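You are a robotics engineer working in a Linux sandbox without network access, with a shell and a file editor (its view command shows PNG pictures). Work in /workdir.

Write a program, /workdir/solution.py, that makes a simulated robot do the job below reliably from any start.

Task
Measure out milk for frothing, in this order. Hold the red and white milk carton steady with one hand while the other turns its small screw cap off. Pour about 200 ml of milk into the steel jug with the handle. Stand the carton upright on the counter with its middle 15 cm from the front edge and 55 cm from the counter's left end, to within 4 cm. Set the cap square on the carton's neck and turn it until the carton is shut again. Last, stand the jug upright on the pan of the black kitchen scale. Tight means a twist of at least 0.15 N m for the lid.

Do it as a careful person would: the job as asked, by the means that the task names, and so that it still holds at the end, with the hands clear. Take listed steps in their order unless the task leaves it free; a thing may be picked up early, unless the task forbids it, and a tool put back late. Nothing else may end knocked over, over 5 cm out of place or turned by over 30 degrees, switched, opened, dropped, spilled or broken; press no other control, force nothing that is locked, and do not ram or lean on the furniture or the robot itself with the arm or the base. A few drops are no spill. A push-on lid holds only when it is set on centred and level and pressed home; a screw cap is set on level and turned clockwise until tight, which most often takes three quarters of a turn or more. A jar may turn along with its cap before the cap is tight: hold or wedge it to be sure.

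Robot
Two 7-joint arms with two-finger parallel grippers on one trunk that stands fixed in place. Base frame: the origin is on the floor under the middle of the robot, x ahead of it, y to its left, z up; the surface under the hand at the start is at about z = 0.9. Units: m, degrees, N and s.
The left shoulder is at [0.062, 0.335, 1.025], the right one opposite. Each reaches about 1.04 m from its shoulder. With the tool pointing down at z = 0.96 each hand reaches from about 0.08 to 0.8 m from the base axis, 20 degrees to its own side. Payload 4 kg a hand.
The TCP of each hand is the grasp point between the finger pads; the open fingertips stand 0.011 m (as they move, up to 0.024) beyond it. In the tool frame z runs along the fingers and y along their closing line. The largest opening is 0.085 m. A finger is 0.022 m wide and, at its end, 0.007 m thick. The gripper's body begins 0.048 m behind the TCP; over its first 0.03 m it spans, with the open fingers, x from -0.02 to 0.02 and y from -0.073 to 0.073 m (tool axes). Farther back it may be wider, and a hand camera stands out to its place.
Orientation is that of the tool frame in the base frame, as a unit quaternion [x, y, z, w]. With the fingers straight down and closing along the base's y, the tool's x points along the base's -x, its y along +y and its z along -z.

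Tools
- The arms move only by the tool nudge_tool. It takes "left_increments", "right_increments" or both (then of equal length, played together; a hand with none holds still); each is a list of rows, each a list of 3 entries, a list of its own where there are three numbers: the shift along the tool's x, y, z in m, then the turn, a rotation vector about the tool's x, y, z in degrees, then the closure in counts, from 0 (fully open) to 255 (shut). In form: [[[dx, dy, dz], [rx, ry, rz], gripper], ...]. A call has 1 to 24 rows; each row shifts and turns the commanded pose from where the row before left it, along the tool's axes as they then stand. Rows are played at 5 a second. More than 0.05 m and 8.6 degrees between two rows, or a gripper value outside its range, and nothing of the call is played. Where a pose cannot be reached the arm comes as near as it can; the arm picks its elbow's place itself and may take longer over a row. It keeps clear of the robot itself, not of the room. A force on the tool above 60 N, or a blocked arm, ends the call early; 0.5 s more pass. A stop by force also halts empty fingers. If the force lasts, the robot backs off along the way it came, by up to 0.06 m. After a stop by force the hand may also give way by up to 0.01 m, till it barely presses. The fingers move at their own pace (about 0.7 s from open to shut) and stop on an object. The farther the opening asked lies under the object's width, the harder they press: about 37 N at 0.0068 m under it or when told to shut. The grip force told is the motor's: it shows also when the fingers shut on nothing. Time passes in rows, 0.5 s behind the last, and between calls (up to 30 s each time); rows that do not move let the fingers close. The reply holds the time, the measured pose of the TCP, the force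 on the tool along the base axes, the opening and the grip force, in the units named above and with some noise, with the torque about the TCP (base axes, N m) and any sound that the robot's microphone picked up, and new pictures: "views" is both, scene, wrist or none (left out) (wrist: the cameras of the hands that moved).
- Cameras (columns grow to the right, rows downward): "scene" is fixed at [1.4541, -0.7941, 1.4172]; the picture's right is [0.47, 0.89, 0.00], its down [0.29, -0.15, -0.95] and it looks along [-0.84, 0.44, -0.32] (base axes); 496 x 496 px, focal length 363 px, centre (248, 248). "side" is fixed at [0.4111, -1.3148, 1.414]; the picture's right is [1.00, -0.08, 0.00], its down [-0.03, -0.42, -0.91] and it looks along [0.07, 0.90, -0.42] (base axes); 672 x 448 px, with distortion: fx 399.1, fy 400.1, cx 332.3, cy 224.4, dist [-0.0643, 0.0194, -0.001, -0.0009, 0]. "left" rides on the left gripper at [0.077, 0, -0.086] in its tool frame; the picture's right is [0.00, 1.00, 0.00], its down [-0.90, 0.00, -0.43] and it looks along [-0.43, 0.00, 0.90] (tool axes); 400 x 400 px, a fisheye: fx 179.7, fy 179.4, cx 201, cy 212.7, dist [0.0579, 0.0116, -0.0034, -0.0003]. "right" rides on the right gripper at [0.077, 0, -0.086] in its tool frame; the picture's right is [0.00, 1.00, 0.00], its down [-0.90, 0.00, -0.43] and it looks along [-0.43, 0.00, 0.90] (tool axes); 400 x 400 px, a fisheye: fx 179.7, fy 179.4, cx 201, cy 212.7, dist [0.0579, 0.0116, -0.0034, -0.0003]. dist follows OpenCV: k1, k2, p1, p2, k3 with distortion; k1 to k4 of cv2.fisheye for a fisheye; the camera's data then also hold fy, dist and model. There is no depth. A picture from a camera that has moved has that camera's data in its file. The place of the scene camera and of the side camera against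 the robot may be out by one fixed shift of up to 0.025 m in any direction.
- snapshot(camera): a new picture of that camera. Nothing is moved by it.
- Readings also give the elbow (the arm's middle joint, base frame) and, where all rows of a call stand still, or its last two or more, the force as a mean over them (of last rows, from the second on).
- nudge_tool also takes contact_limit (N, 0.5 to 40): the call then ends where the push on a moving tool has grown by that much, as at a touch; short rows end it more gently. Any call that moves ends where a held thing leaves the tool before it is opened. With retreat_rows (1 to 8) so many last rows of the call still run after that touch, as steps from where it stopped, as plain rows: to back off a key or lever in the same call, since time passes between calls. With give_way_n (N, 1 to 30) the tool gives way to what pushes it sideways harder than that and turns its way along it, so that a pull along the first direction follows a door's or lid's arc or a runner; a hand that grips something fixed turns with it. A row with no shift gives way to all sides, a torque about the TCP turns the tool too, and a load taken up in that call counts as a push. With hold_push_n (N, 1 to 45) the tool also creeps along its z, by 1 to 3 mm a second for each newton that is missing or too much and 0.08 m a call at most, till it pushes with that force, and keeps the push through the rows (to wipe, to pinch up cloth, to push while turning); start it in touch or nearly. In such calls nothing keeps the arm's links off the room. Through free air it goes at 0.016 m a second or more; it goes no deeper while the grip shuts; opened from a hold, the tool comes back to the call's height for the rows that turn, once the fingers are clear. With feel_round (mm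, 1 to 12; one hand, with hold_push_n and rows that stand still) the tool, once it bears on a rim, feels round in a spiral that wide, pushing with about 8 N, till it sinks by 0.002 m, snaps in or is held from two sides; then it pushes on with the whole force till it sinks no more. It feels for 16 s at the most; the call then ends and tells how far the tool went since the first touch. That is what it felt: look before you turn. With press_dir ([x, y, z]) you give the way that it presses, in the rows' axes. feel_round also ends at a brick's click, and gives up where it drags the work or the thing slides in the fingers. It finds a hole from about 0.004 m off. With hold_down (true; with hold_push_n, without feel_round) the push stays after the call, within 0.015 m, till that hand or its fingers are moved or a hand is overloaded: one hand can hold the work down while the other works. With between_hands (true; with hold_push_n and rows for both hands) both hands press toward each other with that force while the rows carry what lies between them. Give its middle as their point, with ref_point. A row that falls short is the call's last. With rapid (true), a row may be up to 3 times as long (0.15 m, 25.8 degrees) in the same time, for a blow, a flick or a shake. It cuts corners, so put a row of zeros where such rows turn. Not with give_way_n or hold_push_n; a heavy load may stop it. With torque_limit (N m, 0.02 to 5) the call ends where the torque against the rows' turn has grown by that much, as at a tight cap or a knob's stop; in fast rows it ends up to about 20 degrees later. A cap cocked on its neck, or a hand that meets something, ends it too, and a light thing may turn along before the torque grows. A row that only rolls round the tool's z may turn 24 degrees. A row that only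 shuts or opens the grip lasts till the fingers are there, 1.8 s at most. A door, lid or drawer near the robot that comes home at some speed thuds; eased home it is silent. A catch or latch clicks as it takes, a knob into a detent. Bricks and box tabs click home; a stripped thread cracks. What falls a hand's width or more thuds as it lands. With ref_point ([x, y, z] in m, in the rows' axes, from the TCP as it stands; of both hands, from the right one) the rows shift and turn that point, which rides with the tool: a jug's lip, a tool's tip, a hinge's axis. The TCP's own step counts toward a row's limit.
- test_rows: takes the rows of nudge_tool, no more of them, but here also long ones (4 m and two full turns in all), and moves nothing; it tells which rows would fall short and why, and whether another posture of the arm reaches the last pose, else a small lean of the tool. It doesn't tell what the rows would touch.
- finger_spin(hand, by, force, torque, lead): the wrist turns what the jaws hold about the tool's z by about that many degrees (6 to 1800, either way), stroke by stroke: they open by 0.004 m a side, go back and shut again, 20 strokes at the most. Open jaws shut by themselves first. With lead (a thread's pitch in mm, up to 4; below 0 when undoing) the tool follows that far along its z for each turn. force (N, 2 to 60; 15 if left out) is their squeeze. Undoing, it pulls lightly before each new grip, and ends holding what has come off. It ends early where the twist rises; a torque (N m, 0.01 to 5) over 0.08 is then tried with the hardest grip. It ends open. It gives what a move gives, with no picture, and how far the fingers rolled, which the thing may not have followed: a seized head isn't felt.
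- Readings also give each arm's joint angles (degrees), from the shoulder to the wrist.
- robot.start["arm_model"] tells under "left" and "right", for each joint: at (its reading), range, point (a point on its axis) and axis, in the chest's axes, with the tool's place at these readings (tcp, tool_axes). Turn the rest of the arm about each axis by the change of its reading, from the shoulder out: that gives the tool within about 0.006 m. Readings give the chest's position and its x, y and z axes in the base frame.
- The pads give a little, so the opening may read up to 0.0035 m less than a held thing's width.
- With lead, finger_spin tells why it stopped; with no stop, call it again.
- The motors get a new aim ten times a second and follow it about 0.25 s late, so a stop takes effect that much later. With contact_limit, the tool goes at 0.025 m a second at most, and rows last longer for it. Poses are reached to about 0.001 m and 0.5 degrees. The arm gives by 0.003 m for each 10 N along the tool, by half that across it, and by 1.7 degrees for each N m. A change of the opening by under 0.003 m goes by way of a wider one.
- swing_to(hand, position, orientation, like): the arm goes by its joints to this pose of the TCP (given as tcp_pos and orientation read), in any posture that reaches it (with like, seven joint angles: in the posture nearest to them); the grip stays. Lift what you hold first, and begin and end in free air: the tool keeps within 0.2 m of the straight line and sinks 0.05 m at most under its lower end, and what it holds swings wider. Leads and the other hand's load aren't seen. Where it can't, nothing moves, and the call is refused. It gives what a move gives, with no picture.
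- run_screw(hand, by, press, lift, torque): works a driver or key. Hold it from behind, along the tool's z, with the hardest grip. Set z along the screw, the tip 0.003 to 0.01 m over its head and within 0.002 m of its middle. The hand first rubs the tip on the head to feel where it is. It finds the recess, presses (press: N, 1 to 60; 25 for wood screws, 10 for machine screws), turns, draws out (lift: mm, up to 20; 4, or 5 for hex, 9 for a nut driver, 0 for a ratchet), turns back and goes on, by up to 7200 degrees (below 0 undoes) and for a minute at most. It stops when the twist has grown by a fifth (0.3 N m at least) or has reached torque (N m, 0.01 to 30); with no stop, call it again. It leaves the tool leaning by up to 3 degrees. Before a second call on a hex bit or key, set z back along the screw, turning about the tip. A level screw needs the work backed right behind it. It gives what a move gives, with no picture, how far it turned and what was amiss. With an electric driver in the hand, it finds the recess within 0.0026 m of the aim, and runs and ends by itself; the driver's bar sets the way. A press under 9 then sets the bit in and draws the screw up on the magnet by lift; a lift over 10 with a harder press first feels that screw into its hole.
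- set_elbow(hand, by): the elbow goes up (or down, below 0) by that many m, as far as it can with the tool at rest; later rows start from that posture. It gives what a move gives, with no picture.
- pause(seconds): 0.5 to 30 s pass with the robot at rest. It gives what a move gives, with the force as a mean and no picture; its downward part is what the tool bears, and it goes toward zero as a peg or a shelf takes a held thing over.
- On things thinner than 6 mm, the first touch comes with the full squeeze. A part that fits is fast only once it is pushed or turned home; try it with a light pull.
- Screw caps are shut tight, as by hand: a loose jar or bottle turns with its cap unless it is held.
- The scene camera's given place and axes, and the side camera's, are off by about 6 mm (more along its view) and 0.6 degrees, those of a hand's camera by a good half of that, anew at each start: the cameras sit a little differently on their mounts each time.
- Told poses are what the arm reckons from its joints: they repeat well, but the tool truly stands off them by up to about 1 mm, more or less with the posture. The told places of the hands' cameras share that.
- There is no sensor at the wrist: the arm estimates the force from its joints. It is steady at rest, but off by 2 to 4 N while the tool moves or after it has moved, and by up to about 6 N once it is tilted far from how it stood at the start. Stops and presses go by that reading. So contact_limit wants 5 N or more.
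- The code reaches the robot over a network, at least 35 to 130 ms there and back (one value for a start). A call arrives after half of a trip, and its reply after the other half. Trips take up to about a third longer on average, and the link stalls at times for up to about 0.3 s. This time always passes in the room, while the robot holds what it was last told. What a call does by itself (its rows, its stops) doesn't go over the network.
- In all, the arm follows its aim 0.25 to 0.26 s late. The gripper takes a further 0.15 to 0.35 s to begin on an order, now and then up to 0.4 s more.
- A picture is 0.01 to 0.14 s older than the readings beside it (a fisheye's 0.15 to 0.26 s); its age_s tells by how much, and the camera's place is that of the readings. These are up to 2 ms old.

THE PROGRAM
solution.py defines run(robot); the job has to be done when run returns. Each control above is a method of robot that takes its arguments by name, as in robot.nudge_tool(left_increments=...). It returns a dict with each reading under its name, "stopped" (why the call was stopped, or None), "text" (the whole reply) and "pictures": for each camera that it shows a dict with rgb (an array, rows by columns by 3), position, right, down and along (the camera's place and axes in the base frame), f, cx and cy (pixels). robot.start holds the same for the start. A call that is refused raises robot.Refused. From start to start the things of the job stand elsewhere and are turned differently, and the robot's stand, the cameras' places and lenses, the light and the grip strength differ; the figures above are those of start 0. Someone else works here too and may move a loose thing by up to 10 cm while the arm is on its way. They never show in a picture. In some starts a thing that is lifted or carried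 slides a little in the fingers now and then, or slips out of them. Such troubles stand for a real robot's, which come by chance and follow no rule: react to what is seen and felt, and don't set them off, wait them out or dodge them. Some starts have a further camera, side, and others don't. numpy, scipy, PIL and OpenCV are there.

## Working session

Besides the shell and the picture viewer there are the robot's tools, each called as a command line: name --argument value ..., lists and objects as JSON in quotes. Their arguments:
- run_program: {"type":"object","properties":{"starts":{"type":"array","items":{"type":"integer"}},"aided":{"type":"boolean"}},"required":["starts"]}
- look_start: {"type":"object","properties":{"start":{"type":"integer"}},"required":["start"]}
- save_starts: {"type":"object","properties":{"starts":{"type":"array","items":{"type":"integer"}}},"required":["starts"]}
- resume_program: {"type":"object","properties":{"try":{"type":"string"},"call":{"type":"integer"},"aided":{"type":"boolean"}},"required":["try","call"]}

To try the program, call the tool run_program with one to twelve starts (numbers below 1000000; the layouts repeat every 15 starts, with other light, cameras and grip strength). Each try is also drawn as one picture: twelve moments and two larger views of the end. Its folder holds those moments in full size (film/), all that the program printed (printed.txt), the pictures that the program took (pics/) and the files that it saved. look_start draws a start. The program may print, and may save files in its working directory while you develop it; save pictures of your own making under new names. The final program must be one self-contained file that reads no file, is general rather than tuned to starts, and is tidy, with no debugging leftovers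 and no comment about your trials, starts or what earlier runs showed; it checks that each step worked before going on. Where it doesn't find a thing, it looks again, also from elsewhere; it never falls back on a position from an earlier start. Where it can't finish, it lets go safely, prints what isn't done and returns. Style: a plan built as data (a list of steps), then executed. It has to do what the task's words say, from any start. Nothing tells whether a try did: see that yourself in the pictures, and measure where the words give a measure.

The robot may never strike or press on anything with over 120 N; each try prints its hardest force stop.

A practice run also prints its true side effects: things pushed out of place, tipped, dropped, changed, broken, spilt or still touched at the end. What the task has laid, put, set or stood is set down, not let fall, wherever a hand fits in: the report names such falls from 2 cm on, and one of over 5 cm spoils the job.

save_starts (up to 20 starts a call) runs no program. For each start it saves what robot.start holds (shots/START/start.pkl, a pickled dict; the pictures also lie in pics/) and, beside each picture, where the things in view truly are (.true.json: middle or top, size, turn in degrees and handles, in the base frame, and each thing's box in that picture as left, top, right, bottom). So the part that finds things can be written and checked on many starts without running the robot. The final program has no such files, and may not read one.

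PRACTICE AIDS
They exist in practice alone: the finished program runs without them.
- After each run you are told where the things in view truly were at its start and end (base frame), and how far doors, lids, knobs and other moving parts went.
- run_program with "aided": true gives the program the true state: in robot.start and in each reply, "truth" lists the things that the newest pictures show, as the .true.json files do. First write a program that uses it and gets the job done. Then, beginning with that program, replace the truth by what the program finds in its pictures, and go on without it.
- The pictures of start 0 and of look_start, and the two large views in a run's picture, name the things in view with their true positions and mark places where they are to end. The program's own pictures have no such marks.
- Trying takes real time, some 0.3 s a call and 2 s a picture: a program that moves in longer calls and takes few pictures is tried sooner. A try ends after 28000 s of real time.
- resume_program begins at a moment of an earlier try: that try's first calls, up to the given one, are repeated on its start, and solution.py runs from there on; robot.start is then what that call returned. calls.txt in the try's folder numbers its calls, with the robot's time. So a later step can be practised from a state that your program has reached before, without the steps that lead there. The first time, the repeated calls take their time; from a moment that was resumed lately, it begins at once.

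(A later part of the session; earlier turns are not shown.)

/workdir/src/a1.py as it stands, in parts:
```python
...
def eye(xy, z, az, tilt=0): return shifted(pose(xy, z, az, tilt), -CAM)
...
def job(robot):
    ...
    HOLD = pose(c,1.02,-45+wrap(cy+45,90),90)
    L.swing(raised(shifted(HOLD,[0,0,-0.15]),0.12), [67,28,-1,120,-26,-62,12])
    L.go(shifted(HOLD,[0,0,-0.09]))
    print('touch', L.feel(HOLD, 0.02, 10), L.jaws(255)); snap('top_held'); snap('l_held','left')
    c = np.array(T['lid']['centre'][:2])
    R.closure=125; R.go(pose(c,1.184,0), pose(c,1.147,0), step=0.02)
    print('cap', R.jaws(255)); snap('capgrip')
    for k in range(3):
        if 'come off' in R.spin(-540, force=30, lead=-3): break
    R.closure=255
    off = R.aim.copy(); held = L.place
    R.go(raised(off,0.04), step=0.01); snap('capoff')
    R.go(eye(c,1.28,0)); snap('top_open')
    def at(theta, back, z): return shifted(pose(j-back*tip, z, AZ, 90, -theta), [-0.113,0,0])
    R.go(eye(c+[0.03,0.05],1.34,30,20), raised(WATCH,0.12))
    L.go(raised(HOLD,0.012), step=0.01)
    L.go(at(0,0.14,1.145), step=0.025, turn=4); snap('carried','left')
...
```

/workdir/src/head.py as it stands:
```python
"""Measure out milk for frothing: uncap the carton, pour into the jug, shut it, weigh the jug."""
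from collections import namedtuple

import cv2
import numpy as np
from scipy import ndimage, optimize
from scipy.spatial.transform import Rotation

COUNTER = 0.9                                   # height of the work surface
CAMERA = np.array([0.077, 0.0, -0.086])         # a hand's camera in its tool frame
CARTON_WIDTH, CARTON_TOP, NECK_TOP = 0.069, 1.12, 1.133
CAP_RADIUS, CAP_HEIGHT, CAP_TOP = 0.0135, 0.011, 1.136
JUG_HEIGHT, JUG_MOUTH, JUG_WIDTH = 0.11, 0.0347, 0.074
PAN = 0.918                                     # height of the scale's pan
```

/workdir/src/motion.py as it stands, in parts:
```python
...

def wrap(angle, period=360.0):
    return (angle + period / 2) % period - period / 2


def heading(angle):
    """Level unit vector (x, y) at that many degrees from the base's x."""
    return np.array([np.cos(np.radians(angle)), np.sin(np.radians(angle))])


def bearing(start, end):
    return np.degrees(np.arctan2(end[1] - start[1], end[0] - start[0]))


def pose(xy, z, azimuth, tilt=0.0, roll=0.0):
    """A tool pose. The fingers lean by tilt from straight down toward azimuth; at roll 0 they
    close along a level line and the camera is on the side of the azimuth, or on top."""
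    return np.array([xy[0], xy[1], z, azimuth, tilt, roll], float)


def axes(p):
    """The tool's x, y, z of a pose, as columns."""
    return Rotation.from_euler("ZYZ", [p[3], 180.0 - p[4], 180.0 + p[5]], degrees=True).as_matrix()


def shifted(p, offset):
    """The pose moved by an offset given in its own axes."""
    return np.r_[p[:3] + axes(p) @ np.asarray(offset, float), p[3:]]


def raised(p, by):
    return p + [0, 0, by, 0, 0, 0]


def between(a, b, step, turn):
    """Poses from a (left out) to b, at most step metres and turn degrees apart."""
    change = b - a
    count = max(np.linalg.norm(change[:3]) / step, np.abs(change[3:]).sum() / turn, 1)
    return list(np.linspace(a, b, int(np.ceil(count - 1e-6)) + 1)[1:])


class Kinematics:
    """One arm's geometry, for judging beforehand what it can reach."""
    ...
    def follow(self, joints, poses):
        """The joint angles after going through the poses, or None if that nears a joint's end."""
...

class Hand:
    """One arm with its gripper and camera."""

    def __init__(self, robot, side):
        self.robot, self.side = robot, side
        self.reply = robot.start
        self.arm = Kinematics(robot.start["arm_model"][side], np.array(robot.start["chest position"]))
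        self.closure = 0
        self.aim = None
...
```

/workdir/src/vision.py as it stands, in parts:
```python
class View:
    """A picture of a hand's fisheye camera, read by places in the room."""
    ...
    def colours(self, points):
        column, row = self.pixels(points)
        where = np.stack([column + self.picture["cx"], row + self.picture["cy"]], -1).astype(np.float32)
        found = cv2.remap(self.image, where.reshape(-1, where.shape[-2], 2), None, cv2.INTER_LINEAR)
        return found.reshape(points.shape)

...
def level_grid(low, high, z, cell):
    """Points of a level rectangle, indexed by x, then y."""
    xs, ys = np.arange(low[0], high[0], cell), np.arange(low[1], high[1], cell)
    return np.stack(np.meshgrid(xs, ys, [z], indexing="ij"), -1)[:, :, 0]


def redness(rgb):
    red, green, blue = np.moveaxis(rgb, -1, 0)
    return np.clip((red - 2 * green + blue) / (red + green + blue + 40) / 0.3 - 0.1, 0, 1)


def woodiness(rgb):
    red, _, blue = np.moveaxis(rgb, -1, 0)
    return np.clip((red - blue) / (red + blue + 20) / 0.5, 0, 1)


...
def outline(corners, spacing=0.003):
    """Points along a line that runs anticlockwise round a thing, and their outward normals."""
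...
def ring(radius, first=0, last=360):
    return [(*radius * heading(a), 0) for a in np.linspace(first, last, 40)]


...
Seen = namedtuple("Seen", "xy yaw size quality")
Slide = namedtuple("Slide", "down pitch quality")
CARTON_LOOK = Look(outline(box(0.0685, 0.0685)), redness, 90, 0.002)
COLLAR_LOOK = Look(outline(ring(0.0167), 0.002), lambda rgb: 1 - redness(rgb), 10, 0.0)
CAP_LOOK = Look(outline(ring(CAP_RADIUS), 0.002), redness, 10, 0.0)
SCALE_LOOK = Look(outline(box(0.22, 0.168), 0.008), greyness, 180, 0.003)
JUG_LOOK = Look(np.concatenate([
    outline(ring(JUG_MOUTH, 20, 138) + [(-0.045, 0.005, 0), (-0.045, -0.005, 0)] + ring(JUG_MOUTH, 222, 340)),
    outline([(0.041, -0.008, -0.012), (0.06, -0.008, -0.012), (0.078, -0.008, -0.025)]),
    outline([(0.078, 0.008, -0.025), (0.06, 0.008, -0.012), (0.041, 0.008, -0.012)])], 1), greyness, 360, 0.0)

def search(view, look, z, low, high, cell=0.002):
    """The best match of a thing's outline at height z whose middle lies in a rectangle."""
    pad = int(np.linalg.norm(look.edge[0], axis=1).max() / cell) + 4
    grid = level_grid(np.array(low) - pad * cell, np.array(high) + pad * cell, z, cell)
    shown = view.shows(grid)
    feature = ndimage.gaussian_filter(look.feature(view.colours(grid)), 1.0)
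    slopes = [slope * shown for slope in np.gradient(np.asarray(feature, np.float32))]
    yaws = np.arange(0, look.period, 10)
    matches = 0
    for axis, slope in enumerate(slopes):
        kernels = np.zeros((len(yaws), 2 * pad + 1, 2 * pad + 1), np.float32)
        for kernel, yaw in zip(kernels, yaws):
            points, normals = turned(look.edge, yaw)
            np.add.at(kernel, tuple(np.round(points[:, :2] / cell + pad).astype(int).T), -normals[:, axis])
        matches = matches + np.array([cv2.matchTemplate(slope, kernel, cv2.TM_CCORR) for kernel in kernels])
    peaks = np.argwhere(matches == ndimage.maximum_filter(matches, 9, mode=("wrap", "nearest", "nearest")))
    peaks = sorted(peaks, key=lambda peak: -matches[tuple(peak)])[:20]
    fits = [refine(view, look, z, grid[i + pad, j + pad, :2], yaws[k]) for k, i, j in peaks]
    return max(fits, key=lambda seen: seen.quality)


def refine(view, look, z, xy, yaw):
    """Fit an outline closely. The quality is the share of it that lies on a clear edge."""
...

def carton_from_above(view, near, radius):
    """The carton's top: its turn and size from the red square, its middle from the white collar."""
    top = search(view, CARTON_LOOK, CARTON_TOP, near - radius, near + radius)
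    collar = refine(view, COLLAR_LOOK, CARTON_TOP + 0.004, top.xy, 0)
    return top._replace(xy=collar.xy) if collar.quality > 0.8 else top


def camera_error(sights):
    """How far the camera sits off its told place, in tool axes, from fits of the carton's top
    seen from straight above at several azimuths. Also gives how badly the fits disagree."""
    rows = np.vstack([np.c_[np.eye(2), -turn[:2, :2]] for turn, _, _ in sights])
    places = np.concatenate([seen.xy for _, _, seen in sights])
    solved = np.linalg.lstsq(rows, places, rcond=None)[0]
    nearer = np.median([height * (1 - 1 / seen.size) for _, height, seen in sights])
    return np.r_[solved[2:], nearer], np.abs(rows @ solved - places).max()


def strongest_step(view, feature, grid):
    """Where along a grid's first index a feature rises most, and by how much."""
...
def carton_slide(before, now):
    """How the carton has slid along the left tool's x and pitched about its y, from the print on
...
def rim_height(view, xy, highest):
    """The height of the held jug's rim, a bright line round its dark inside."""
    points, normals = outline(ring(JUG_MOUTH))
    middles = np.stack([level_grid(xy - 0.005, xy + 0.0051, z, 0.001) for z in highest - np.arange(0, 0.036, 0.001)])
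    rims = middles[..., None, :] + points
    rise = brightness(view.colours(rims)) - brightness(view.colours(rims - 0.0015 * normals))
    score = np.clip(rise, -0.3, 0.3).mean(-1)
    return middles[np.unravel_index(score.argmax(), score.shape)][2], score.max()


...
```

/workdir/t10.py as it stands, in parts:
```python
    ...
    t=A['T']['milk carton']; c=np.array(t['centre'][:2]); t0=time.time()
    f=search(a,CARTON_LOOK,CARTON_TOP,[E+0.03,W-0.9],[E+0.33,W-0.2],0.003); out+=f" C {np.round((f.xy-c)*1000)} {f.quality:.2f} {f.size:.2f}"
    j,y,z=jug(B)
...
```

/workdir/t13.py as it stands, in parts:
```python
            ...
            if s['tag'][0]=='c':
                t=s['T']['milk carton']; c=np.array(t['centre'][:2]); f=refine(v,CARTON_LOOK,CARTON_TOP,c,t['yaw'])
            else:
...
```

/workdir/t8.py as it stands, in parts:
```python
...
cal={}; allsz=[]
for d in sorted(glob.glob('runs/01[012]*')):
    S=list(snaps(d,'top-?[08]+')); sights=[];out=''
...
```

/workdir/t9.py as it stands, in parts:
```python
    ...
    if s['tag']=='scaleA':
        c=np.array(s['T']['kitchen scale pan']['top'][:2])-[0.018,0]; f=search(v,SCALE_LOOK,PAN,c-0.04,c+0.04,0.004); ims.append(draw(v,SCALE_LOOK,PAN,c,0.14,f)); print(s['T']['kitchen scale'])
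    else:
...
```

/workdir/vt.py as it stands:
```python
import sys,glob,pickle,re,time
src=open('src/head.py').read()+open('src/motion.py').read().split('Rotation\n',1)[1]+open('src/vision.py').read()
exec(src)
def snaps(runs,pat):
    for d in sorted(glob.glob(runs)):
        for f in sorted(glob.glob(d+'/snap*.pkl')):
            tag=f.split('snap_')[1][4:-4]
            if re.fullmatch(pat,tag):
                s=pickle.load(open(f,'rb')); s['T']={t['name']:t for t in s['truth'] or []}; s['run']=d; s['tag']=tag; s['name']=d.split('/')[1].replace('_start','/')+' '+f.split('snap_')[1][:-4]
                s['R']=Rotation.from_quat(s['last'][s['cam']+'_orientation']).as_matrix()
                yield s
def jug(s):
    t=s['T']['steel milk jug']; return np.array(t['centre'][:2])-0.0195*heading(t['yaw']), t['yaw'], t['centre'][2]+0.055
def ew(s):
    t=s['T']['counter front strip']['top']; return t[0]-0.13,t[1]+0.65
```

View /workdir/v/a.png

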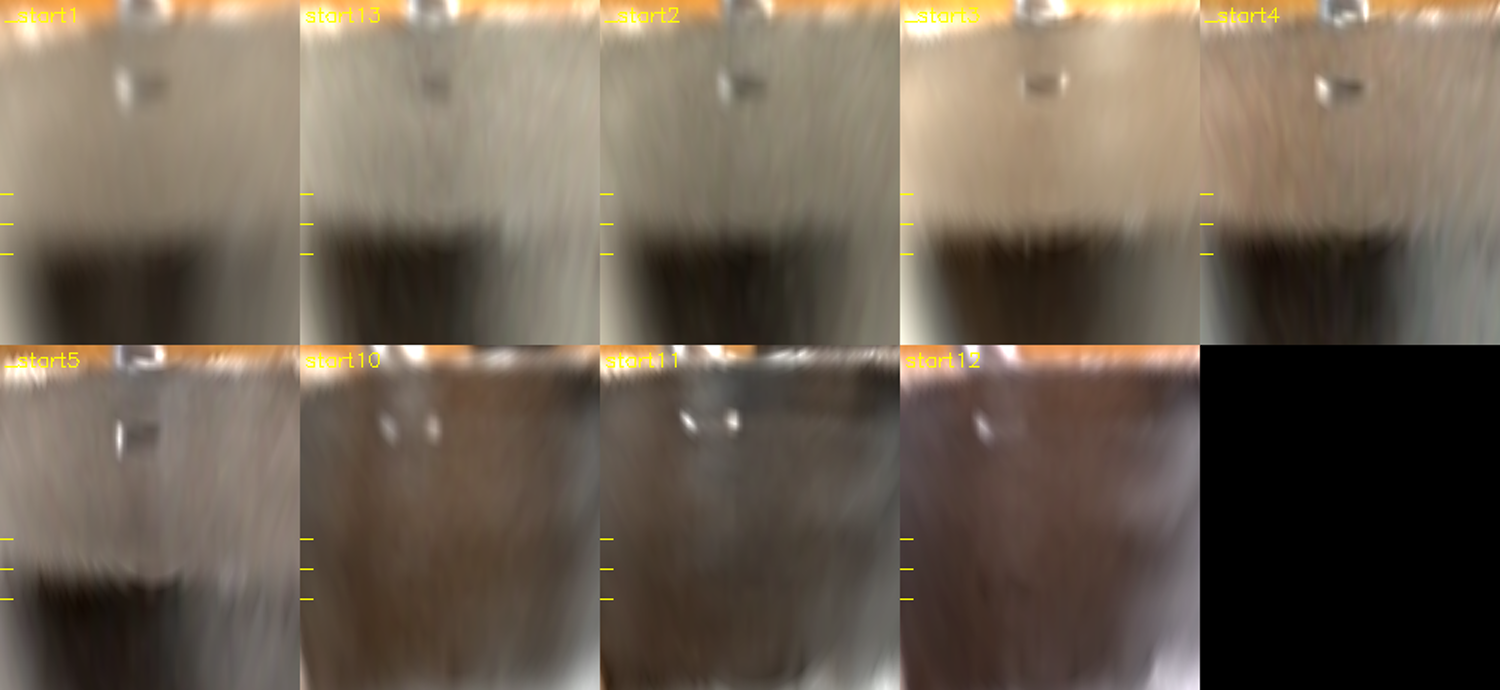

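```bash
cd /workdir && cat >> src/vision.py <<'EOF'


def milk_level(view, xy):
    """The height at which the milk, which lies in shade, meets the jug's far wall, and how clearly."""
    heights = np.arange(COUNTER + 0.008, COUNTER + 0.085, 0.001)
    radii = np.interp(heights - COUNTER, [0.005, 0.045, 0.09], [0.041, 0.0385, 0.0355])
    away = bearing(view.position, xy)
    wall = np.array([[(*(xy + radius * heading(away + angle)), z) for angle in range(-20, 50, 2)]
                     for z, radius in zip(heights, radii)])
    light = view.colours(wall).mean((1, 2))
    rise = ndimage.gaussian_filter1d(light / light[-12:].mean(), 3.0, order=1)
    weights = np.clip(rise - 0.5 * rise.max(), 1e-9, None)
    return weights @ heights / weights.sum(), rise.max()
EOF
python3 - <<'EOF'
s=open('/workdir/src/motion.py').read()
s=s.replace('''def pose(xy, z''','''def bearing(start, end):
    return np.degrees(np.arctan2(end[1] - start[1], end[0] - start[0]))


def pose(xy, z''',1)
open('/workdir/src/motion.py','w').write(s)
EOF
cat > t15.py <<'EOF'
from vt import *
cal=pickle.load(open('v/cal.pkl','rb'))
G={1:376,2:379,3:386,4:385,5:381,13:381}
for d in sorted(glob.glob('runs/011*'))+sorted(glob.glob('runs/012*')):
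    out=d
    for s in snaps(d,'level.'):
        v=View(s['pic'],s['R']@cal[d]); c,y,z=jug(s); f=refine(v,JUG_LOOK,z,c,y)
        z,q=milk_level(v,f.xy); z2,_=milk_level(v,c)
        out+=f" | {s['tag']} {1000*(z-.9):.1f} ({1000*(z2-.9):.1f}) q{q:.3f} size {f.size:.3f}"
    print(out, G.get(int(d.split('start')[1]),210)-210 if '011' in d else '')
EOF
python3 t15.py
```

```text
runs/011_start1 | levelA 34.9 (39.8) q0.035 size 1.029 | levelB 39.9 (64.6) q0.019 size 1.043 166
runs/011_start13 | levelA 38.7 (40.8) q0.044 size 1.009 | levelB 50.4 (39.0) q0.010 size 1.028 171
runs/011_start2 | levelA 36.6 (40.3) q0.044 size 1.016 | levelB 43.1 (44.7) q0.008 size 1.035 169
runs/011_start3 | levelA 37.8 (44.4) q0.051 size 1.016 | levelB 40.4 (64.7) q0.034 size 1.026 176
runs/011_start4 | levelA 37.5 (39.3) q0.057 size 1.012 | levelB 42.9 (58.8) q0.032 size 1.032 175
runs/011_start5 | levelA 37.0 (41.9) q0.059 size 0.996 | levelB 46.5 (28.6) q0.015 size 1.017 171
runs/012_start10 | levelC 55.6 (55.3) q0.011 size 0.992 
runs/012_start11 | levelC 53.5 (56.5) q0.011 size 0.986 
runs/012_start12 | levelC 50.0 (57.3) q0.009 size 1.001 
runs/012_start14 | levelC 55.8 (57.6) q0.013 size 1.014 
runs/012_start15 | levelC 53.3 (56.6) q0.012 size 0.994 
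runs/012_start17 | levelC 57.2 (62.9) q0.015 size 1.001 
runs/012_start24 | levelC 54.0 (62.5) q0.013 size 1.001 
runs/012_start6 
runs/012_start7 | levelC 51.1 (49.6) q0.013 size 1.003 
runs/012_start8 | levelC 54.9 (59.6) q0.012 size 0.998 
```

```bash
cd /workdir && mkdir -p src/old && cp src/motion.py src/vision.py src/head.py src/old/ && cat > src/head.py <<'EOF'
"""Measure out milk for frothing: uncap the carton, pour into the jug, shut the carton, weigh the jug.

The left hand holds and tips the carton. The right hand does the rest, and its camera finds the
things. Lengths are in metres, angles in degrees, places in the base frame.
"""
import itertools
import re
from collections import namedtuple

import cv2
import numpy as np
from scipy import ndimage, optimize
from scipy.spatial.transform import Rotation

# Sizes, and heights of things that stand on the counter.
COUNTER, PAN = 0.9, 0.918
CARTON_WIDTH, CARTON_TOP, NECK_TOP = 0.069, 1.12, 1.133
CAP_RADIUS, CAP_HEIGHT, CAP_TOP = 0.0135, 0.011, 1.136
JUG_MOUTH, JUG_TOP = 0.0347, 1.01
CAMERA = np.array([0.077, 0.0, -0.086])     # a hand's camera in its tool frame
RIGHT_SHOULDER = np.array([0.062, -0.335])

# Heights of the TCP, and the clearance under what is carried.
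HOLD_Z, OVERHEAD_Z, LIFT = 1.02, 1.19, 0.025

# Pouring. Each stop is the carton's tilt, how far its spout is short of the jug's middle, and
# the spout's height. The milk runs until it is level with the spout, so the last tilt sets the amount.
POUR_AZIMUTH, HANDLE_AZIMUTH = -25.0, 52.0
POUR_PATH = ((0, 0.14, 1.16), (25, 0.075, 1.155), (45, 0.035, 1.115), (58, 0.024, 1.083),
             (66, 0.02, 1.066), (74, 0.02, 1.059), (81, 0.02, 1.055))
AMOUNT, FULL_TILT, ML_PER_DEGREE = 200.0, 83.5, 29.0
FULL_LEVEL, ML_PER_METRE = COUNTER + 0.044, 4700.0

TRIES = 4


class Setback(Exception):
    """Something did not go as planned."""
EOF
python3 - <<'EOF'
s=open('/workdir/src/old/motion.py').read()
geo=s[s.index('def wrap('):s.index('class Hand:')].rstrip()+'\n'
geo=geo.replace('''def between(a''','''def eye(xy, z, azimuth, tilt=0.0):
    """The tool pose that puts the hand's camera at a place."""
    return shifted(pose(xy, z, azimuth, tilt), -CAMERA)


def lookout(y):
    """A pose from which the camera overlooks the stretch of counter around y."""
    return eye([0.45, y], 1.37, np.interp(y, [-0.33, 0], [0, 25]), np.interp(y, [-0.33, 0], [15, 22]))


def overhead(p):
    """A pose over all that stands on the counter, as near to p as the right arm gets up there."""
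    reach = p[:2] - RIGHT_SHOULDER
    xy = RIGHT_SHOULDER + reach * min(1.0, 0.56 / np.linalg.norm(reach))
    return p if p[2] >= OVERHEAD_Z - 0.01 else pose(xy, OVERHEAD_Z, *p[3:])


def between(a''')
open('/workdir/src/motion.py','w').write('\n\n# ---------------------------------------------------------------- poses and reach\n\n'+geo)
v=open('/workdir/src/vision.py').read()
v='\n\n# ---------------------------------------------------------------- reading pictures\n\n'+v.lstrip('\n')
a=v.index('def carton_from_above'); b=v.index('def camera_error')
v=v[:a]+'''def locate(view, thing, near):
    """A thing seen from close above. The carton's middle is taken from its white collar."""
    seen = search(view, thing.look, thing.top, near - 0.04, near + 0.04)
    if thing is CARTON:
        collar = refine(view, COLLAR_LOOK, CARTON_TOP + 0.004, seen.xy, 0)
        return seen._replace(xy=collar.xy) if collar.quality > 0.8 else seen
    return seen


def is_capped(view, xy):
    """Whether the carton shows its red cap, and not its white neck."""
    return redness(view.colours(outline(ring(0.0112))[0] + [*xy, NECK_TOP])).mean() > 0.5


'''+v[b:]
v=v.replace('''

def search(view''','''
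Thing = namedtuple("Thing", "name look top width lookouts")
CARTON = Thing("carton", CARTON_LOOK, CARTON_TOP, 0.067, (-0.33, -0.18, -0.48))
JUG = Thing("jug", JUG_LOOK, JUG_TOP, 0.074, (0.0, -0.15, 0.06))
CAP = Thing("cap", CAP_LOOK, COUNTER + CAP_HEIGHT, 2 * CAP_RADIUS, (-0.48, -0.6, -0.33))


def search(view''',1)
open('/workdir/src/vision.py','w').write(v)
EOF
cat > src/hand.py <<'EOF'


# ---------------------------------------------------------------- one hand

class Hand:
    """One arm with its gripper and camera."""

    def __init__(self, robot, side):
        self.robot, self.side = robot, side
        self.reply = robot.start
        self.arm = Kinematics(robot.start["arm_model"][side], np.array(robot.start["chest position"]))
        self.camera_shift = np.zeros(3)
        self.closure = 0
        self.aim = None
        self.load, self.rest_height = None, None

    def reading(self, name):
        return np.array(self.reply[f"{self.side}_{name}"], float)

    @property
    def place(self):
        return self.reading("tcp_pos")

    @property
    def turn(self):
        return Rotation.from_quat(self.reading("orientation")).as_matrix()

    def look(self):
        picture = self.robot.snapshot(camera=self.side)["pictures"][self.side]
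        return View(picture, self.turn @ self.camera_shift)

    def look_at_load(self):
        """A view that is read by places in the tool frame."""
        view = self.look()
        view.position, view.axes = (view.position - self.place) @ self.turn, view.axes @ self.turn
        return view

    def miss(self, p):
        """How far the tool is from a pose, 1 degree counting as 1 mm."""
        angle = np.degrees(Rotation.from_matrix(self.turn.T @ axes(p)).magnitude())
        return max(np.linalg.norm(self.place - p[:3]), 0.001 * angle)

    def route(self, stops, step, turn):
        return [p for a, b in zip([self.aim, *stops], stops) for p in between(a, b, step, turn)]

    def reaches(self, *stops):
        return self.arm.follow(self.reading("joint angles"), self.route(stops, 0.1, 30)) is not None

    def play(self, poses, **options):
        """Go through closely spaced poses. Returns why it stopped early, or None."""
        for first in range(0, len(poses), 24):
            part, rows = poses[first:first + 24], []
            place, turn = self.place, self.turn
            for p in part:
                goal = axes(p)
                rows.append([(turn.T @ (p[:3] - place)).tolist(),
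                             Rotation.from_matrix(turn.T @ goal).as_rotvec(degrees=True).tolist(),
                             self.closure])
                place, turn = p[:3], goal
            self.reply = self.robot.nudge_tool(**{f"{self.side}_increments": rows}, **options)
            self.aim = part[-1]
            if self.reply["stopped"] or self.miss(self.aim) > 0.012:
                self.aim = np.r_[self.place, min(part, key=self.miss)[3:]]
                return self.reply["stopped"] or "it falls short"
        return None

    def swing(self, goal, posture):
        self.reply = self.robot.swing_to(hand=self.side, position=goal[:3].tolist(), like=list(posture),
                                         orientation=Rotation.from_matrix(axes(goal)).as_quat().tolist())
        self.aim = goal
        if self.reply["stopped"] or self.miss(goal) > 0.012:
            raise Setback(f"the {self.side} hand did not get to its place: {self.reply['stopped']}")

    def go(self, *stops, step=0.04, turn=7.0):
        """Move through free air."""
        stopped = self.play(self.route(stops, step, turn))
        if stopped:
            raise Setback(f"the {self.side} hand was held up: {stopped}")

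    def feel(self, goal, step, limit):
        """Move slowly toward a pose. True if the hand met something on the way."""
        return self.play(self.route([goal], step, 4.0), contact_limit=limit) is not None

    def jaws(self, closure):
        self.closure = closure
        self.reply = self.robot.nudge_tool(**{f"{self.side}_increments": [[[0, 0, 0], [0, 0, 0], closure]]})

    def holds(self):
        """Whether the load is in the fingers. A slack grip gets a second to take hold again."""
        if self.reading("grasp_force") < 8:
            self.reply = self.robot.pause(seconds=1.0)
        return self.reading("grasp_force") >= 8 and abs(self.reading("width") - self.load.width) < 0.005

    def check_grip(self):
        if not self.holds():
            raise Setback(f"the {self.load.name} is not in the {self.side} hand")

    def take(self, thing, grip):
        """Move in on a standing thing and close on it."""
        if self.feel(grip, 0.02, 10):
            raise Setback(f"the {self.side} hand met something on its way to the {thing.name}")
        self.jaws(255)
        self.load, self.rest_height = thing, grip[2]
        self.check_grip()

    def carry(self, *stops, step=0.012, turn=5.0):
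        self.go(*stops, step=step, turn=turn)
        self.check_grip()

    def settle(self, height):
        """Lower the load until it stands. A touch above the expected height has to repeat."""
        last = height
        for _ in range(TRIES):
            self.feel(np.r_[self.aim[:2], height - 0.004, self.aim[3:]], 0.004, 8 if self.load is CARTON else 6)
            if self.place[2] < height or abs(self.place[2] - last) < 0.003:
                return
            last = self.place[2]
            self.go(raised(self.aim, 0.004))
        raise Setback(f"the {self.load.name} does not come to stand")

    def let_go(self):
        self.jaws(0)
        self.load = None

    def back_off(self, distance):
        self.go(shifted(self.aim, [0, 0, -distance]), step=0.025)

    def spin(self, by, **options):
        """Turn the cap under the upright tool. Returns why it ended and how far the fingers rolled."""
        self.reply = self.robot.finger_spin(hand=self.side, by=by, force=30, lead=3 * np.sign(by), **options)
        rough = self.reading("joint angles")[6] + bearing(RIGHT_SHOULDER, self.place)
        y = self.turn[:, 1]
        self.aim = pose(self.place, self.place[2], rough + wrap(np.degrees(np.arctan2(y[0], -y[1])) - rough))
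        self.closure = 255 if self.reading("grasp_force") >= 8 else 125
        rolled = re.search(r"fingers rolled: -?([\d.]+)", self.reply["text"])
        return self.reply["stopped"] or "", float(rolled.group(1)) if rolled else 0.0
EOF
cat > src/job.py <<'EOF'


# ---------------------------------------------------------------- the job

LEFT_PARK, LEFT_PARK_POSTURE = pose([0.2, 0.12], 1.22, -55), (50, -7, -5, 81, 0, 106, 0)
LEFT_HOLD_POSTURE = (67, 28, -1, 120, -26, -62, 12)
RIGHT_POSTURE = (0, -4, 0, 70, 0, 98, 0)


class Job:
    """The steps of the task, and what has been found out so far."""

    def __init__(self, robot):
        self.left, self.right = Hand(robot, "left"), Hand(robot, "right")
        self.left_is_out = False
        self.edge, self.end = None, np.inf      # x of the counter's front edge, y of its left end
        self.seen = {}
        self.print_at_grip, self.slide = None, None
        self.tilt = FULL_TILT

    def spot(self, from_edge, from_end):
        return np.array([self.edge + from_edge, self.end - from_end])

    # Looking

    def fly(self, goal):
        """Take the right hand to a pose, over whatever stands in between."""
        if np.linalg.norm(goal[:2] - self.right.aim[:2]) < 0.1:
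            self.right.go(goal)
        else:
            self.right.go(overhead(self.right.aim), overhead(goal), goal)

    def scan(self, what, lookouts, measure, enough):
        """Measure from one lookout after another until the result is clear enough."""
        for y in lookouts:
            self.fly(lookout(y))
            found = measure(self.right.look())
            if found[-1] >= enough:
                return found
        raise Setback(f"{what} is not to be seen")

    def inspect(self, thing, near):
        """Look at a place from close above. True if the thing is there."""
        for _ in range(2):
            if thing is JUG:
                self.fly(eye(near, JUG_TOP + 0.2, bearing(RIGHT_SHOULDER, near), 15))
            else:
                self.fly(eye(near, thing.top + 0.15, 0))
            seen = locate(self.right.look(), thing, near)
            if seen.quality < 0.72:
                return False
            self.seen[thing.name] = seen
            if np.linalg.norm(seen.xy - near) < 0.012:
                break
            near = seen.xy
        return True

    def find(self, thing):
        """Where a thing stands now. If it is not where it last was, the counter is searched."""
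        if thing.name in self.seen and self.inspect(thing, self.seen[thing.name].xy):
            return self.seen[thing.name]
        for y in thing.lookouts:
            self.fly(lookout(y))
            guess = search(self.right.look(), thing.look, thing.top, [self.edge + 0.02, y - 0.3],
                           [self.edge + 0.27, min(y + 0.33, self.end - 0.04)], 0.003)
            if guess.quality > 0.55 and self.inspect(thing, guess.xy):
                return self.seen[thing.name]
        raise Setback(f"the {thing.name} is not to be seen")

    def confirm(self, thing, within=0.007):
        """Check, from where the right hand is, that a thing stands where it should."""
        last = self.seen[thing.name]
        seen = refine(self.right.look(), thing.look, thing.top, last.xy, last.yaw)
        if seen.quality < 0.35 or np.linalg.norm(seen.xy - last.xy) > within:
            raise Setback(f"the {thing.name} is not where it was")

    def find_edge(self):
        self.left.swing(LEFT_PARK, LEFT_PARK_POSTURE)
        self.right.swing(lookout(-0.33), RIGHT_POSTURE)
        grid = level_grid([0.25, -0.55], [0.6, -0.1], COUNTER, 0.003)
        point, _ = self.scan("the counter's front edge", CARTON.lookouts,
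                             lambda view: strongest_step(view, brightness, grid), 0.5)
        self.edge = point[0]

    def calibrate(self):
        """Find how the right camera sits on its mount, from the carton seen three ways round."""
        self.right.camera_shift = np.zeros(3)
        near, sights = self.find(CARTON).xy, []
        for azimuth in (0, -80, 80):
            self.right.go(eye(near, CARTON_TOP + 0.15, azimuth))
            view = self.right.look()
            sights.append((self.right.turn, view.position[2] - CARTON_TOP, locate(view, CARTON, near)))
        shift, disagreement = camera_error(sights)
        if disagreement > 0.002 or min(seen.quality for _, _, seen in sights) < 0.72:
            raise Setback("the looks at the carton disagree")
        self.right.camera_shift = shift

    def find_end(self):
        grid = level_grid([self.edge + 0.06, 0.05], [self.edge + 0.26, 0.55], COUNTER, 0.003).swapaxes(0, 1)
        point, _ = self.scan("the counter's left end", (0.0, 0.06, -0.06),
                             lambda view: strongest_step(view, lambda rgb: -woodiness(rgb), grid), 0.3)
        self.end = point[1]

    # Moving things with the right hand

    def put_down(self, hand, height):
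        """Stand the load where it is, let go of it and note its new place."""
        thing = hand.load
        if hand.holds():
            hand.settle(height)
        self.seen[thing.name] = Seen(hand.place[:2], self.seen[thing.name].yaw if thing is JUG else 0, 1, 0)
        hand.let_go()

    def shift(self, thing, grip, goal, clearance):
        """Move a thing over the counter, gripped from above."""
        self.right.go(raised(shifted(grip, [0, 0, -clearance]), 0.015), shifted(grip, [0, 0, -clearance]))
        self.confirm(thing)
        self.right.take(thing, grip)
        self.right.carry(raised(grip, LIFT), raised(goal, LIFT), step=0.015, turn=7.0)
        self.put_down(self.right, goal[2])
        self.right.back_off(clearance + 0.01)

    def stage_carton(self):
        """Stand the carton where the left hand can take it: clear of the jug, one side toward that hand."""
        for _ in range(TRIES):
            carton = self.find(CARTON)
            if all(abs(carton.xy - self.spot(0.145, 0.595)) < [0.03, 0.055]) and abs(wrap(carton.yaw - 45, 90)) < 10:
                return
            self.shift(CARTON, pose(carton.xy, 1.094, carton.yaw % 90), pose(self.spot(0.14, 0.63), 1.094, 45), 0.08)
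        raise Setback("the carton does not stay where it is put")

    def stage_jug(self):
        """Stand the jug where the left hand can pour into it, its handle pointing away."""
        place = np.array([0.525, self.end - 0.32])
        for _ in range(TRIES):
            jug = self.find(JUG)
            if np.linalg.norm(jug.xy - place) < 0.015 and abs(wrap(jug.yaw - HANDLE_AZIMUTH)) < 12:
                return
            self.shift(JUG, *self.plan_jug_shift(jug, place), 0.06)
        raise Setback("the jug does not stay where it is put")

    def plan_jug_shift(self, jug, place):
        """A grip across the jug's handle and the pose to set it down in, turned as far as the arm allows."""
        outward = bearing(RIGHT_SHOULDER, jug.xy)
        for tilt, share in itertools.product((0, 20, 35), (1, 0.5, 0)):
            turn = share * wrap(HANDLE_AZIMUTH - jug.yaw)
            azimuths = [jug.yaw + skew + half for skew in (0, 14, -14, 25, -25) for half in range(-360, 361, 180)]
            azimuths = [a for a in azimuths if -140 < a < 200 and (tilt == 0 or abs(a - outward) <= 75)]
            for azimuth in sorted(azimuths, key=lambda a: abs(a + turn / 2 - outward) + 2 * abs(wrap(a - jug.yaw, 180))):
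                grip, goal = pose(jug.xy, 0.99, azimuth, tilt), pose(place, 0.99, azimuth + turn, tilt)
                if self.right.reaches(shifted(grip, [0, 0, -0.07]), grip, goal, shifted(goal, [0, 0, -0.07])):
                    return grip, goal
        raise Setback("the jug is out of reach")

    # The carton in the left hand

    def hold_carton(self):
        carton = self.find(CARTON)
        grip = pose(carton.xy, HOLD_Z, -45 + wrap(carton.yaw + 45, 90), 90)
        self.left.swing(raised(shifted(grip, [0, 0, -0.15]), 0.12), LEFT_HOLD_POSTURE)
        self.left_is_out = True
        self.confirm(CARTON)
        self.left.go(shifted(grip, [0, 0, -0.09]), shifted(grip, [0, 0, -0.06]))
        self.confirm(CARTON)
        self.grip_carton(grip)

    def grip_carton(self, grip):
        self.left.take(CARTON, grip)
        self.print_at_grip, self.slide = self.left.look_at_load(), Slide(0.0, 0.0, 1.0)

    def regrip_carton(self):
        """Let the carton stand by itself, then take it again at the usual height."""
        self.put_down(self.left, HOLD_Z + self.slide.down)
        self.grip_carton(pose(self.left.aim, HOLD_Z, self.left.aim[3], 90))

    def watch_slide(self):
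        self.slide = carton_slide(self.print_at_grip, self.left.look_at_load())
        if self.slide.quality < 0.6 or abs(self.slide.pitch) > 6 or self.slide.down > 0.03:
            raise Setback("the carton has shifted in the fingers")

    def carry_carton(self, xy, azimuth):
        """Carry the carton upright in short legs, gripping it afresh if it has slid down far."""
        start, goal = pose(self.left.aim, HOLD_Z, self.left.aim[3], 90), pose(xy, HOLD_Z, azimuth, 90)
        for stop in between(start, goal, 0.1, 90):
            if self.slide.down > 0.012:
                self.regrip_carton()
            up = LIFT + self.slide.down
            self.left.carry(raised(start, up), raised(stop, up))
            self.watch_slide()
            start = stop

    def tipped(self, tilt, short, z):
        """The left hand's pose for a stop of the pouring path."""
        spout = pose(self.seen[JUG.name].xy - short * heading(POUR_AZIMUTH + 90), z, POUR_AZIMUTH, 90, -tilt)
        return shifted(spout, [HOLD_Z + self.slide.down - NECK_TOP, 0, 0])

    def tip_back(self):
        stops = [self.tipped(*stop) for stop in POUR_PATH if stop[0] < -self.left.aim[5]]
        if stops:
            self.left.go(*stops[::-1], step=0.015, turn=5.0)

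    def pour(self):
        jug = self.seen[JUG.name]
        self.fly(eye(jug.xy + 0.115 * heading(POUR_AZIMUTH), 1.33, POUR_AZIMUTH + 90, 25))
        self.confirm(JUG)
        self.carry_carton(self.tipped(*POUR_PATH[0])[:2], POUR_AZIMUTH)
        if self.slide.down > 0.012:
            self.regrip_carton()
        self.confirm(JUG)
        for stops in (POUR_PATH[:2], POUR_PATH[2:4]):
            self.left.carry(*[self.tipped(*stop) for stop in stops], turn=4.0)
            self.watch_slide()
        self.left.carry(*[self.tipped(*stop) for stop in POUR_PATH[3:5]], turn=3.0)
        self.left.carry(*[self.tipped(*stop) for stop in POUR_PATH[5:]], turn=1.0)
        self.left.carry(self.tipped(self.tilt, *POUR_PATH[-1][1:]), turn=0.06)
        self.tip_back()
        self.left.check_grip()

    def stand_carton(self):
        goal = self.spot(0.15, 0.55)
        self.watch_slide()
        if self.left.place[2] > HOLD_Z + 0.01 or np.linalg.norm(self.left.place[:2] - goal) > 0.015:
            self.carry_carton(goal, -45)
            self.regrip_carton()
        if np.linalg.norm(self.find(CARTON).xy - goal) > 0.02:
            raise Setback("the carton is not at its place")

    def release_carton(self):
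        """Take both hands clear of the standing carton."""
        self.fly(lookout(-0.48))
        if self.left_is_out:
            self.left.let_go()
            self.left.back_off(0.1)
            self.left.go(raised(shifted(self.left.aim, [0, 0, -0.04]), 0.12))
            self.left.swing(LEFT_PARK, LEFT_PARK_POSTURE)
            self.left_is_out = False

    def leave_carton(self):
        self.release_carton()
        if np.linalg.norm(self.find(CARTON).xy - self.spot(0.15, 0.55)) > 0.025:
            raise Setback("the carton is not at its place")

    # The milk

    def milk_in_jug(self):
        """Millilitres in the jug, judged by the milk's level, or None if that can't be made out."""
        jug = self.seen[JUG.name]
        for azimuth in (30, 50):
            self.fly(eye(jug.xy - 0.085 * heading(azimuth), 1.21, azimuth, 35))
            view = self.right.look()
            rim = refine(view, JUG_LOOK, JUG_TOP, jug.xy, jug.yaw)
            level, clearness = milk_level(view, rim.xy)
            if rim.quality > 0.6 and clearness > 0.022:
                return AMOUNT + (level - FULL_LEVEL) * ML_PER_METRE
        return None

    def top_up(self):
        """Pour again, a little more steeply, while the jug is clearly short."""
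        for _ in range(TRIES):
            amount = self.milk_in_jug()
            if amount is None:
                print("The milk's level could not be seen; the amount rests on the carton's tilt alone.")
                return
            if amount > 0.86 * AMOUNT:
                print(f"The jug holds about {amount:.0f} ml.")
                return
            self.tilt += min((AMOUNT - amount) / ML_PER_DEGREE, 1.5)
            self.pour()
            self.stand_carton()
        raise Setback("the jug stays short of milk")

    # The cap

    def uncap(self):
        carton = self.find(CARTON)
        if not is_capped(self.right.look(), carton.xy):
            return
        grip = pose(carton.xy, CAP_TOP + 0.011, 0)
        for _ in range(TRIES):
            self.right.closure = 125
            self.right.go(raised(grip, 0.035), grip, step=0.02)
            reason, _ = self.right.spin(-540)
            if "come off" in reason:
                self.right.load = CAP
                self.lay_cap()
                self.find(CAP)
                return
            self.right.jaws(125)
            self.right.back_off(0.035)
        raise Setback(f"the cap does not come off: {reason}")

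    def lay_cap(self):
        """Lay the cap on the counter, to the right of the carton."""
        place = pose(self.spot(0.12, 0.79), COUNTER + 0.024, 0)
        self.right.carry(overhead(self.right.aim), step=0.01)
        self.right.carry(overhead(place), raised(place, 0.015), step=0.03, turn=7.0)
        self.put_down(self.right, place[2] + 0.003)
        self.right.back_off(0.05)

    def recap(self):
        neck = self.find(CARTON).xy
        grip = pose(self.find(CAP).xy, COUNTER + 0.0245, 0)
        self.right.closure = 110
        self.right.go(raised(grip, 0.025))
        self.right.take(CAP, grip)
        seat = pose(neck, CAP_TOP + 0.0165, 0)
        self.right.carry(overhead(grip), overhead(seat), raised(seat, 0.012), step=0.03)
        if not self.right.feel(raised(seat, -0.006), 0.002, 6) or self.right.place[2] > seat[2] + 0.003:
            raise Setback("the cap does not sit on the neck")
        self.right.load, rolled = None, 0.0
        for _ in range(2):
            reason, further = self.right.spin(540, torque=0.3)
            rolled += further
            if reason:
                break
        self.right.back_off(0.04)
        self.right.closure = 0
        if "torque asked" not in reason or rolled < 150:
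            raise Setback(f"the cap did not go tight on its thread: {reason}")
        carton = self.find(CARTON)
        if not is_capped(self.right.look(), carton.xy):
            raise Setback("the cap is not on the carton")

    # The scale

    def weigh(self):
        low, high = self.spot(0.15, 0.45), self.spot(0.6, 0.05)
        scale = self.scan("the scale", (0.0, 0.06, -0.06),
                          lambda view: search(view, SCALE_LOOK, PAN, low, high, 0.004), 0.75)
        pan, azimuth = scale.xy + 0.018 * heading(scale.yaw), HANDLE_AZIMUTH - 12

        def holding(xy, lift=0.0):
            return pose(xy - 0.006 * heading(azimuth), JUG_TOP - 0.022 + lift, azimuth, 58)

        on_pan = holding(pan, PAN - COUNTER)
        if np.linalg.norm(self.seen[JUG.name].xy - pan) > 0.025:
            grip = holding(self.find(JUG).xy)
            self.right.go(raised(shifted(grip, [0, 0, -0.08]), 0.06), shifted(grip, [0, 0, -0.07]))
            self.confirm(JUG)
            self.right.take(JUG, grip)
            before_scale = pan - [0.19, 0]
            self.right.carry(raised(grip, LIFT), holding(before_scale, PAN - COUNTER + LIFT))
            rim = self.right.place[2] + 0.022
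            slid = max(rim - rim_height(self.right.look(), before_scale, rim + 0.004), 0.0)
            if slid > 0.018:
                raise Setback("the jug has slid in the fingers")
            self.right.carry(raised(self.right.aim, slid), raised(on_pan, LIFT + slid))
            self.put_down(self.right, on_pan[2] + slid)
            self.right.back_off(0.09)
        else:
            self.fly(shifted(on_pan, [0, 0, -0.09]))
        self.seen[JUG.name] = self.seen[JUG.name]._replace(xy=pan)
        self.confirm(JUG._replace(top=JUG_TOP + PAN - COUNTER), within=0.02)

    # After a setback

    def recover(self):
        """Put down whatever is held, upright, and take both hands clear."""
        left, right = self.left, self.right
        if left.load and left.holds():
            self.tip_back()
            self.slide = carton_slide(self.print_at_grip, left.look_at_load())
            if abs(self.slide.pitch) > 4:
                left.go(pose(left.aim, left.aim[2] + 0.01, left.aim[3], 90 - np.clip(self.slide.pitch, -10, 22)))
        if left.load:
            self.put_down(left, HOLD_Z)
        if right.load is CAP and right.holds():
            self.lay_cap()
        elif right.load:
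            self.put_down(right, right.rest_height)
        if right.aim is None:
            return
        right.let_go()
        if right.aim[2] < OVERHEAD_Z - 0.02:
            right.back_off(0.06)
        if not self.left_is_out:
            right.go(overhead(right.aim), raised(overhead(right.aim), 0.03))
            right.swing(lookout(-0.33), RIGHT_POSTURE)
        self.release_carton()


# Each step: what it achieves, its action, and what has to be set up again before a new try.
Step = namedtuple("Step", "aim action again")
REHOLD = (Job.stage_carton, Job.hold_carton)
RESTAGE = (Job.stage_carton, Job.stage_jug, Job.hold_carton)
PLAN = [
    Step("find the counter's front edge", Job.find_edge, ()),
    Step("find the carton", Job.calibrate, ()),
    Step("find the counter's left end", Job.find_end, ()),
    Step("stand the carton ready", Job.stage_carton, ()),
    Step("stand the jug ready", Job.stage_jug, ()),
    Step("hold the carton steady", Job.hold_carton, (Job.stage_carton,)),
    Step("turn the cap off", Job.uncap, REHOLD),
    Step("pour the milk into the jug", Job.pour, RESTAGE),
    Step("stand the carton at its place", Job.stand_carton, REHOLD),
    Step("check the amount of milk", Job.top_up, (*RESTAGE, Job.stand_carton)),
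    Step("screw the cap on tight", Job.recap, (*REHOLD, Job.stand_carton, Job.uncap)),
    Step("leave the carton standing", Job.leave_carton, (*REHOLD, Job.stand_carton)),
    Step("stand the jug on the scale", Job.weigh, ()),
]


def carry_out(step, job, troubles):
    """Try a step a few times, with everything put down and the hands clear after each setback."""
    for attempt in range(TRIES):
        try:
            for action in (*step.again, step.action) if attempt else (step.action,):
                action(job)
            return True
        except troubles as trouble:
            print(f"While trying to {step.aim}: {trouble}")
        try:
            job.recover()
        except troubles as trouble:
            print(f"While letting go: {trouble}")
            return False
    return False


def run(robot):
    job = Job(robot)
    for index, step in enumerate(PLAN):
        if not carry_out(step, job, (Setback, robot.Refused)):
            print("Not done:", "; ".join(left_over.aim for left_over in PLAN[index:]))
            return
    print("The job is done.")
EOF
python3 - <<'EOF'
v=open('/workdir/src/vision.py').read()
v=v.replace("return middles[np.unravel_index(score.argmax(), score.shape)][2], score.max()","return middles[np.unravel_index(score.argmax(), score.shape)][2]")
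open('/workdir/src/vision.py','w').write(v)
t=open('/workdir/vt.py').read()
t=t.replace("open('src/motion.py').read().split('Rotation\\n',1)[1]+open('src/vision.py').read()","''.join(open(f'src/{n}.py').read() for n in ('motion','vision','hand','job'))")
open('/workdir/vt.py','w').write(t)
EOF
cat > t16.py <<'EOF'
from vt import *
cal=pickle.load(open('v/cal.pkl','rb'))
for d in sorted(glob.glob('runs/01[012]*')):
    A,B=list(snaps(d,'survey.')); e,w=ew(A); a,b=View(A['pic']),View(B['pic'],B['R']@cal[d])
    g=level_grid([e+0.06,0.05],[e+0.26,0.55],COUNTER,0.003).swapaxes(0,1)
    q,r2=strongest_step(b,lambda c:-woodiness(c),g); W=q[1]
    out=f"{d[5:]:12} w {1000*(W-w):.0f}"
    t=A['T']['milk carton']; c=np.array(t['centre'][:2])
    f=search(a,CARTON_LOOK,CARTON_TOP,[e+0.02,-0.63],[e+0.27,0],0.003); out+=f" C {np.round((f.xy-c)*1000)} {f.quality:.2f}"
    j,y,z=jug(B)
    f=search(b,JUG_LOOK,1.01,[e+0.02,-0.3],[e+0.27,min(.33,W-0.04)],0.003); out+=f" J {np.round((f.xy-j)*1000)} {f.quality:.2f}"
    S=np.array(B['T']['kitchen scale pan']['top'][:2])
    for s in [B]+list(snaps(d,'scaleA')):
        f=search(View(s['pic'],s['R']@cal[d]),SCALE_LOOK,PAN,[e+0.15,W-0.45],[e+0.6,W-0.05],0.004); out+=f" S {np.round((f.xy+0.018*heading(f.yaw)-S)*1000)} {f.quality:.2f}"
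    for s in snaps(d,'top_held|top_open|top_goal|top_shut'):
        c=np.array(s['T']['milk carton']['centre'][:2]); v=View(s['pic'],s['R']@cal[d]); f=locate(v,CARTON,c)
        out+=f" {s['tag'][4:]} {np.linalg.norm(f.xy-c)*1000:.0f} {f.quality:.2f} r{redness(v.colours(outline(ring(0.0112))[0] + [*f.xy, NECK_TOP])).mean():.2f}"
    neg=[]
    for s in snaps(d,'j_above|j_ready|j_done'):
        if 'steel milk jug' not in s['T']: continue
        j,y,z=jug(s); v=View(s['pic'],s['R']@cal[d]); worst=0
        for r in (0.015,0.03,0.06,0.1):
            for a_ in range(0,360,45):
                p=j+r*heading(a_); f=refine(v,JUG_LOOK,z,p,y)
                if np.linalg.norm(f.xy-p)<0.007: worst=max(worst,f.quality)
        neg.append(round(float(worst),2))
    print(out,neg)
EOF
python3 t16.py
```

```text
010_start0   w 3 C [-2.  1.] 1.00 J [-4.  1.] 0.91 S [-3.  3.] 0.98 held 1 1.00 r0.93 open 0 1.00 r0.00 goal 0 1.00 r0.00 shut 1 1.00 r0.92 [0.13, 0.15]
010_start13  w 1 C [-0. -2.] 1.00 J [ 2. -1.] 0.86 S [-1.  2.] 1.00 []
010_start5   w 1 C [-1. -0.] 0.98 J [-0.  1.] 0.85 S [1. 1.] 0.98 []
011_start1   w 1 C [2. 2.] 1.00 J [-2.  4.] 0.82 S [-3.  0.] 1.00 S [-2.  0.] 1.00 held 1 1.00 r0.90 open 0 1.00 r0.00 goal 2 1.00 r0.00 shut 1 1.00 r0.89 [0.22, 0.14, 0.14]
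011_start13  w 4 C [-0. -1.] 1.00 J [3. 1.] 0.82 S [5. 5.] 0.99 S [-1.  1.] 1.00 held 1 1.00 r0.89 open 1 1.00 r0.00 goal 1 1.00 r0.00 shut 1 1.00 r0.87 [0.33, 0.27, 0.2]
011_start2   w -1 C [1. 3.] 1.00 J [0. 2.] 0.72 S [-1. -0.] 1.00 S [-1.  0.] 1.00 held 0 1.00 r0.88 open 1 1.00 r0.00 goal 2 1.00 r0.00 shut 0 1.00 r0.86 [0.24, 0.16, 0.15]
011_start3   w 7 C [5. 4.] 0.90 J [1. 2.] 0.90 S [1. 7.] 0.98 S [-2.  2.] 0.98 held 1 1.00 r0.84 open 1 1.00 r0.00 goal 1 1.00 r0.00 shut 0 1.00 r0.82 [0.2, 0.15, 0.24]
011_start4   w -2 C [4. 5.] 0.70 J [-1.  3.] 0.93 S [-2. -1.] 0.99 S [-2. -0.] 0.99 held 0 1.00 r0.89 open 0 1.00 r0.00 goal 1 1.00 r0.00 shut 1 1.00 r0.88 [0.3, 0.29, 0.12]
011_start5   w 4 C [-1. -0.] 0.97 J [-0.  3.] 0.85 S [2. 4.] 0.99 S [0. 0.] 0.99 held 0 1.00 r0.93 open 1 1.00 r0.00 goal 0 1.00 r0.00 shut 1 1.00 r0.91 [0.33, 0.14, 0.1]
012_start10  w 1 C [5. 3.] 1.00 J [-1. -1.] 0.75 S [-2.  3.] 0.99 S [-2.  2.] 0.99 held 1 1.00 r0.88 open 0 1.00 r0.00 goal 0 1.00 r0.00 shut 0 1.00 r0.95 [0.22, 0.22, 0.12, 0.14]
012_start11  w 5 C [6. 7.] 0.96 J [2. 5.] 0.81 S [3. 8.] 0.99 held 2 0.97 r0.85 open 1 1.00 r0.00 goal 39 0.64 r0.01 shut 37 0.62 r0.01 [0.26]
012_start12  w -1 C [-1. -2.] 0.77 J [1. 3.] 0.84 S [ 1. -1.] 1.00 S [ 1. -1.] 1.00 held 1 1.00 r0.96 open 2 1.00 r0.01 goal 2 1.00 r0.01 shut 2 1.00 r0.98 [0.04, 0.33, 0.14]
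012_start14  w 4 C [ 3. -1.] 0.90 J [-2.  4.] 0.89 S [-2.  6.] 0.99 S [-2.  1.] 0.98 held 0 1.00 r0.91 open 1 1.00 r0.00 goal 1 1.00 r0.00 shut 0 1.00 r0.88 [0.12, 0.31, 0.11]
012_start15  w 0 C [-0. -0.] 1.00 J [-1.  0.] 0.89 S [2. 5.] 0.98 S [1. 3.] 0.97 held 1 1.00 r0.90 open 0 1.00 r0.00 goal 1 1.00 r0.00 shut 1 1.00 r0.90 [0.12, 0.18, 0.0, 0.08]
012_start17  w 2 C [-1. -1.] 1.00 J [2. 2.] 0.70 S [-0.  1.] 0.98 S [ 0. -0.] 1.00 held 1 1.00 r0.90 open 0 1.00 r0.00 goal 0 1.00 r0.00 shut 1 1.00 r0.88 [0.13, 0.18, 0.16]
012_start24  w 6 C [5. 6.] 1.00 J [3. 1.] 0.93 S [0. 7.] 0.99 S [1. 3.] 0.98 held 1 1.00 r0.89 open 0 1.00 r0.00 goal 1 1.00 r0.00 shut 1 1.00 r0.86 [0.18, 0.08, 0.13]
012_start6   w -2 C [-3. -8.] 0.78 J [-2. -2.] 1.00 S [-3. -3.] 1.00 held 1 1.00 r0.93 open 1 1.00 r0.00 [0.19]
012_start7   w -1 C [ 4. -6.] 0.97 J [ 1. -2.] 0.87 S [-1. -3.] 0.98 S [-2. -1.] 1.00 held 1 1.00 r0.90 open 1 1.00 r0.00 goal 37 0.64 r0.00 shut 37 0.67 r0.00 [0.15, 0.31]
012_start8   w 0 C [ 1. -5.] 1.00 J [2. 0.] 0.92 S [-1. -1.] 0.99 S [ 0. -2.] 0.98 held 1 1.00 r0.91 open 1 1.00 r0.00 goal 0 1.00 r0.00 shut 1 1.00 r0.96 [0.15, 0.14, 0.13]
```

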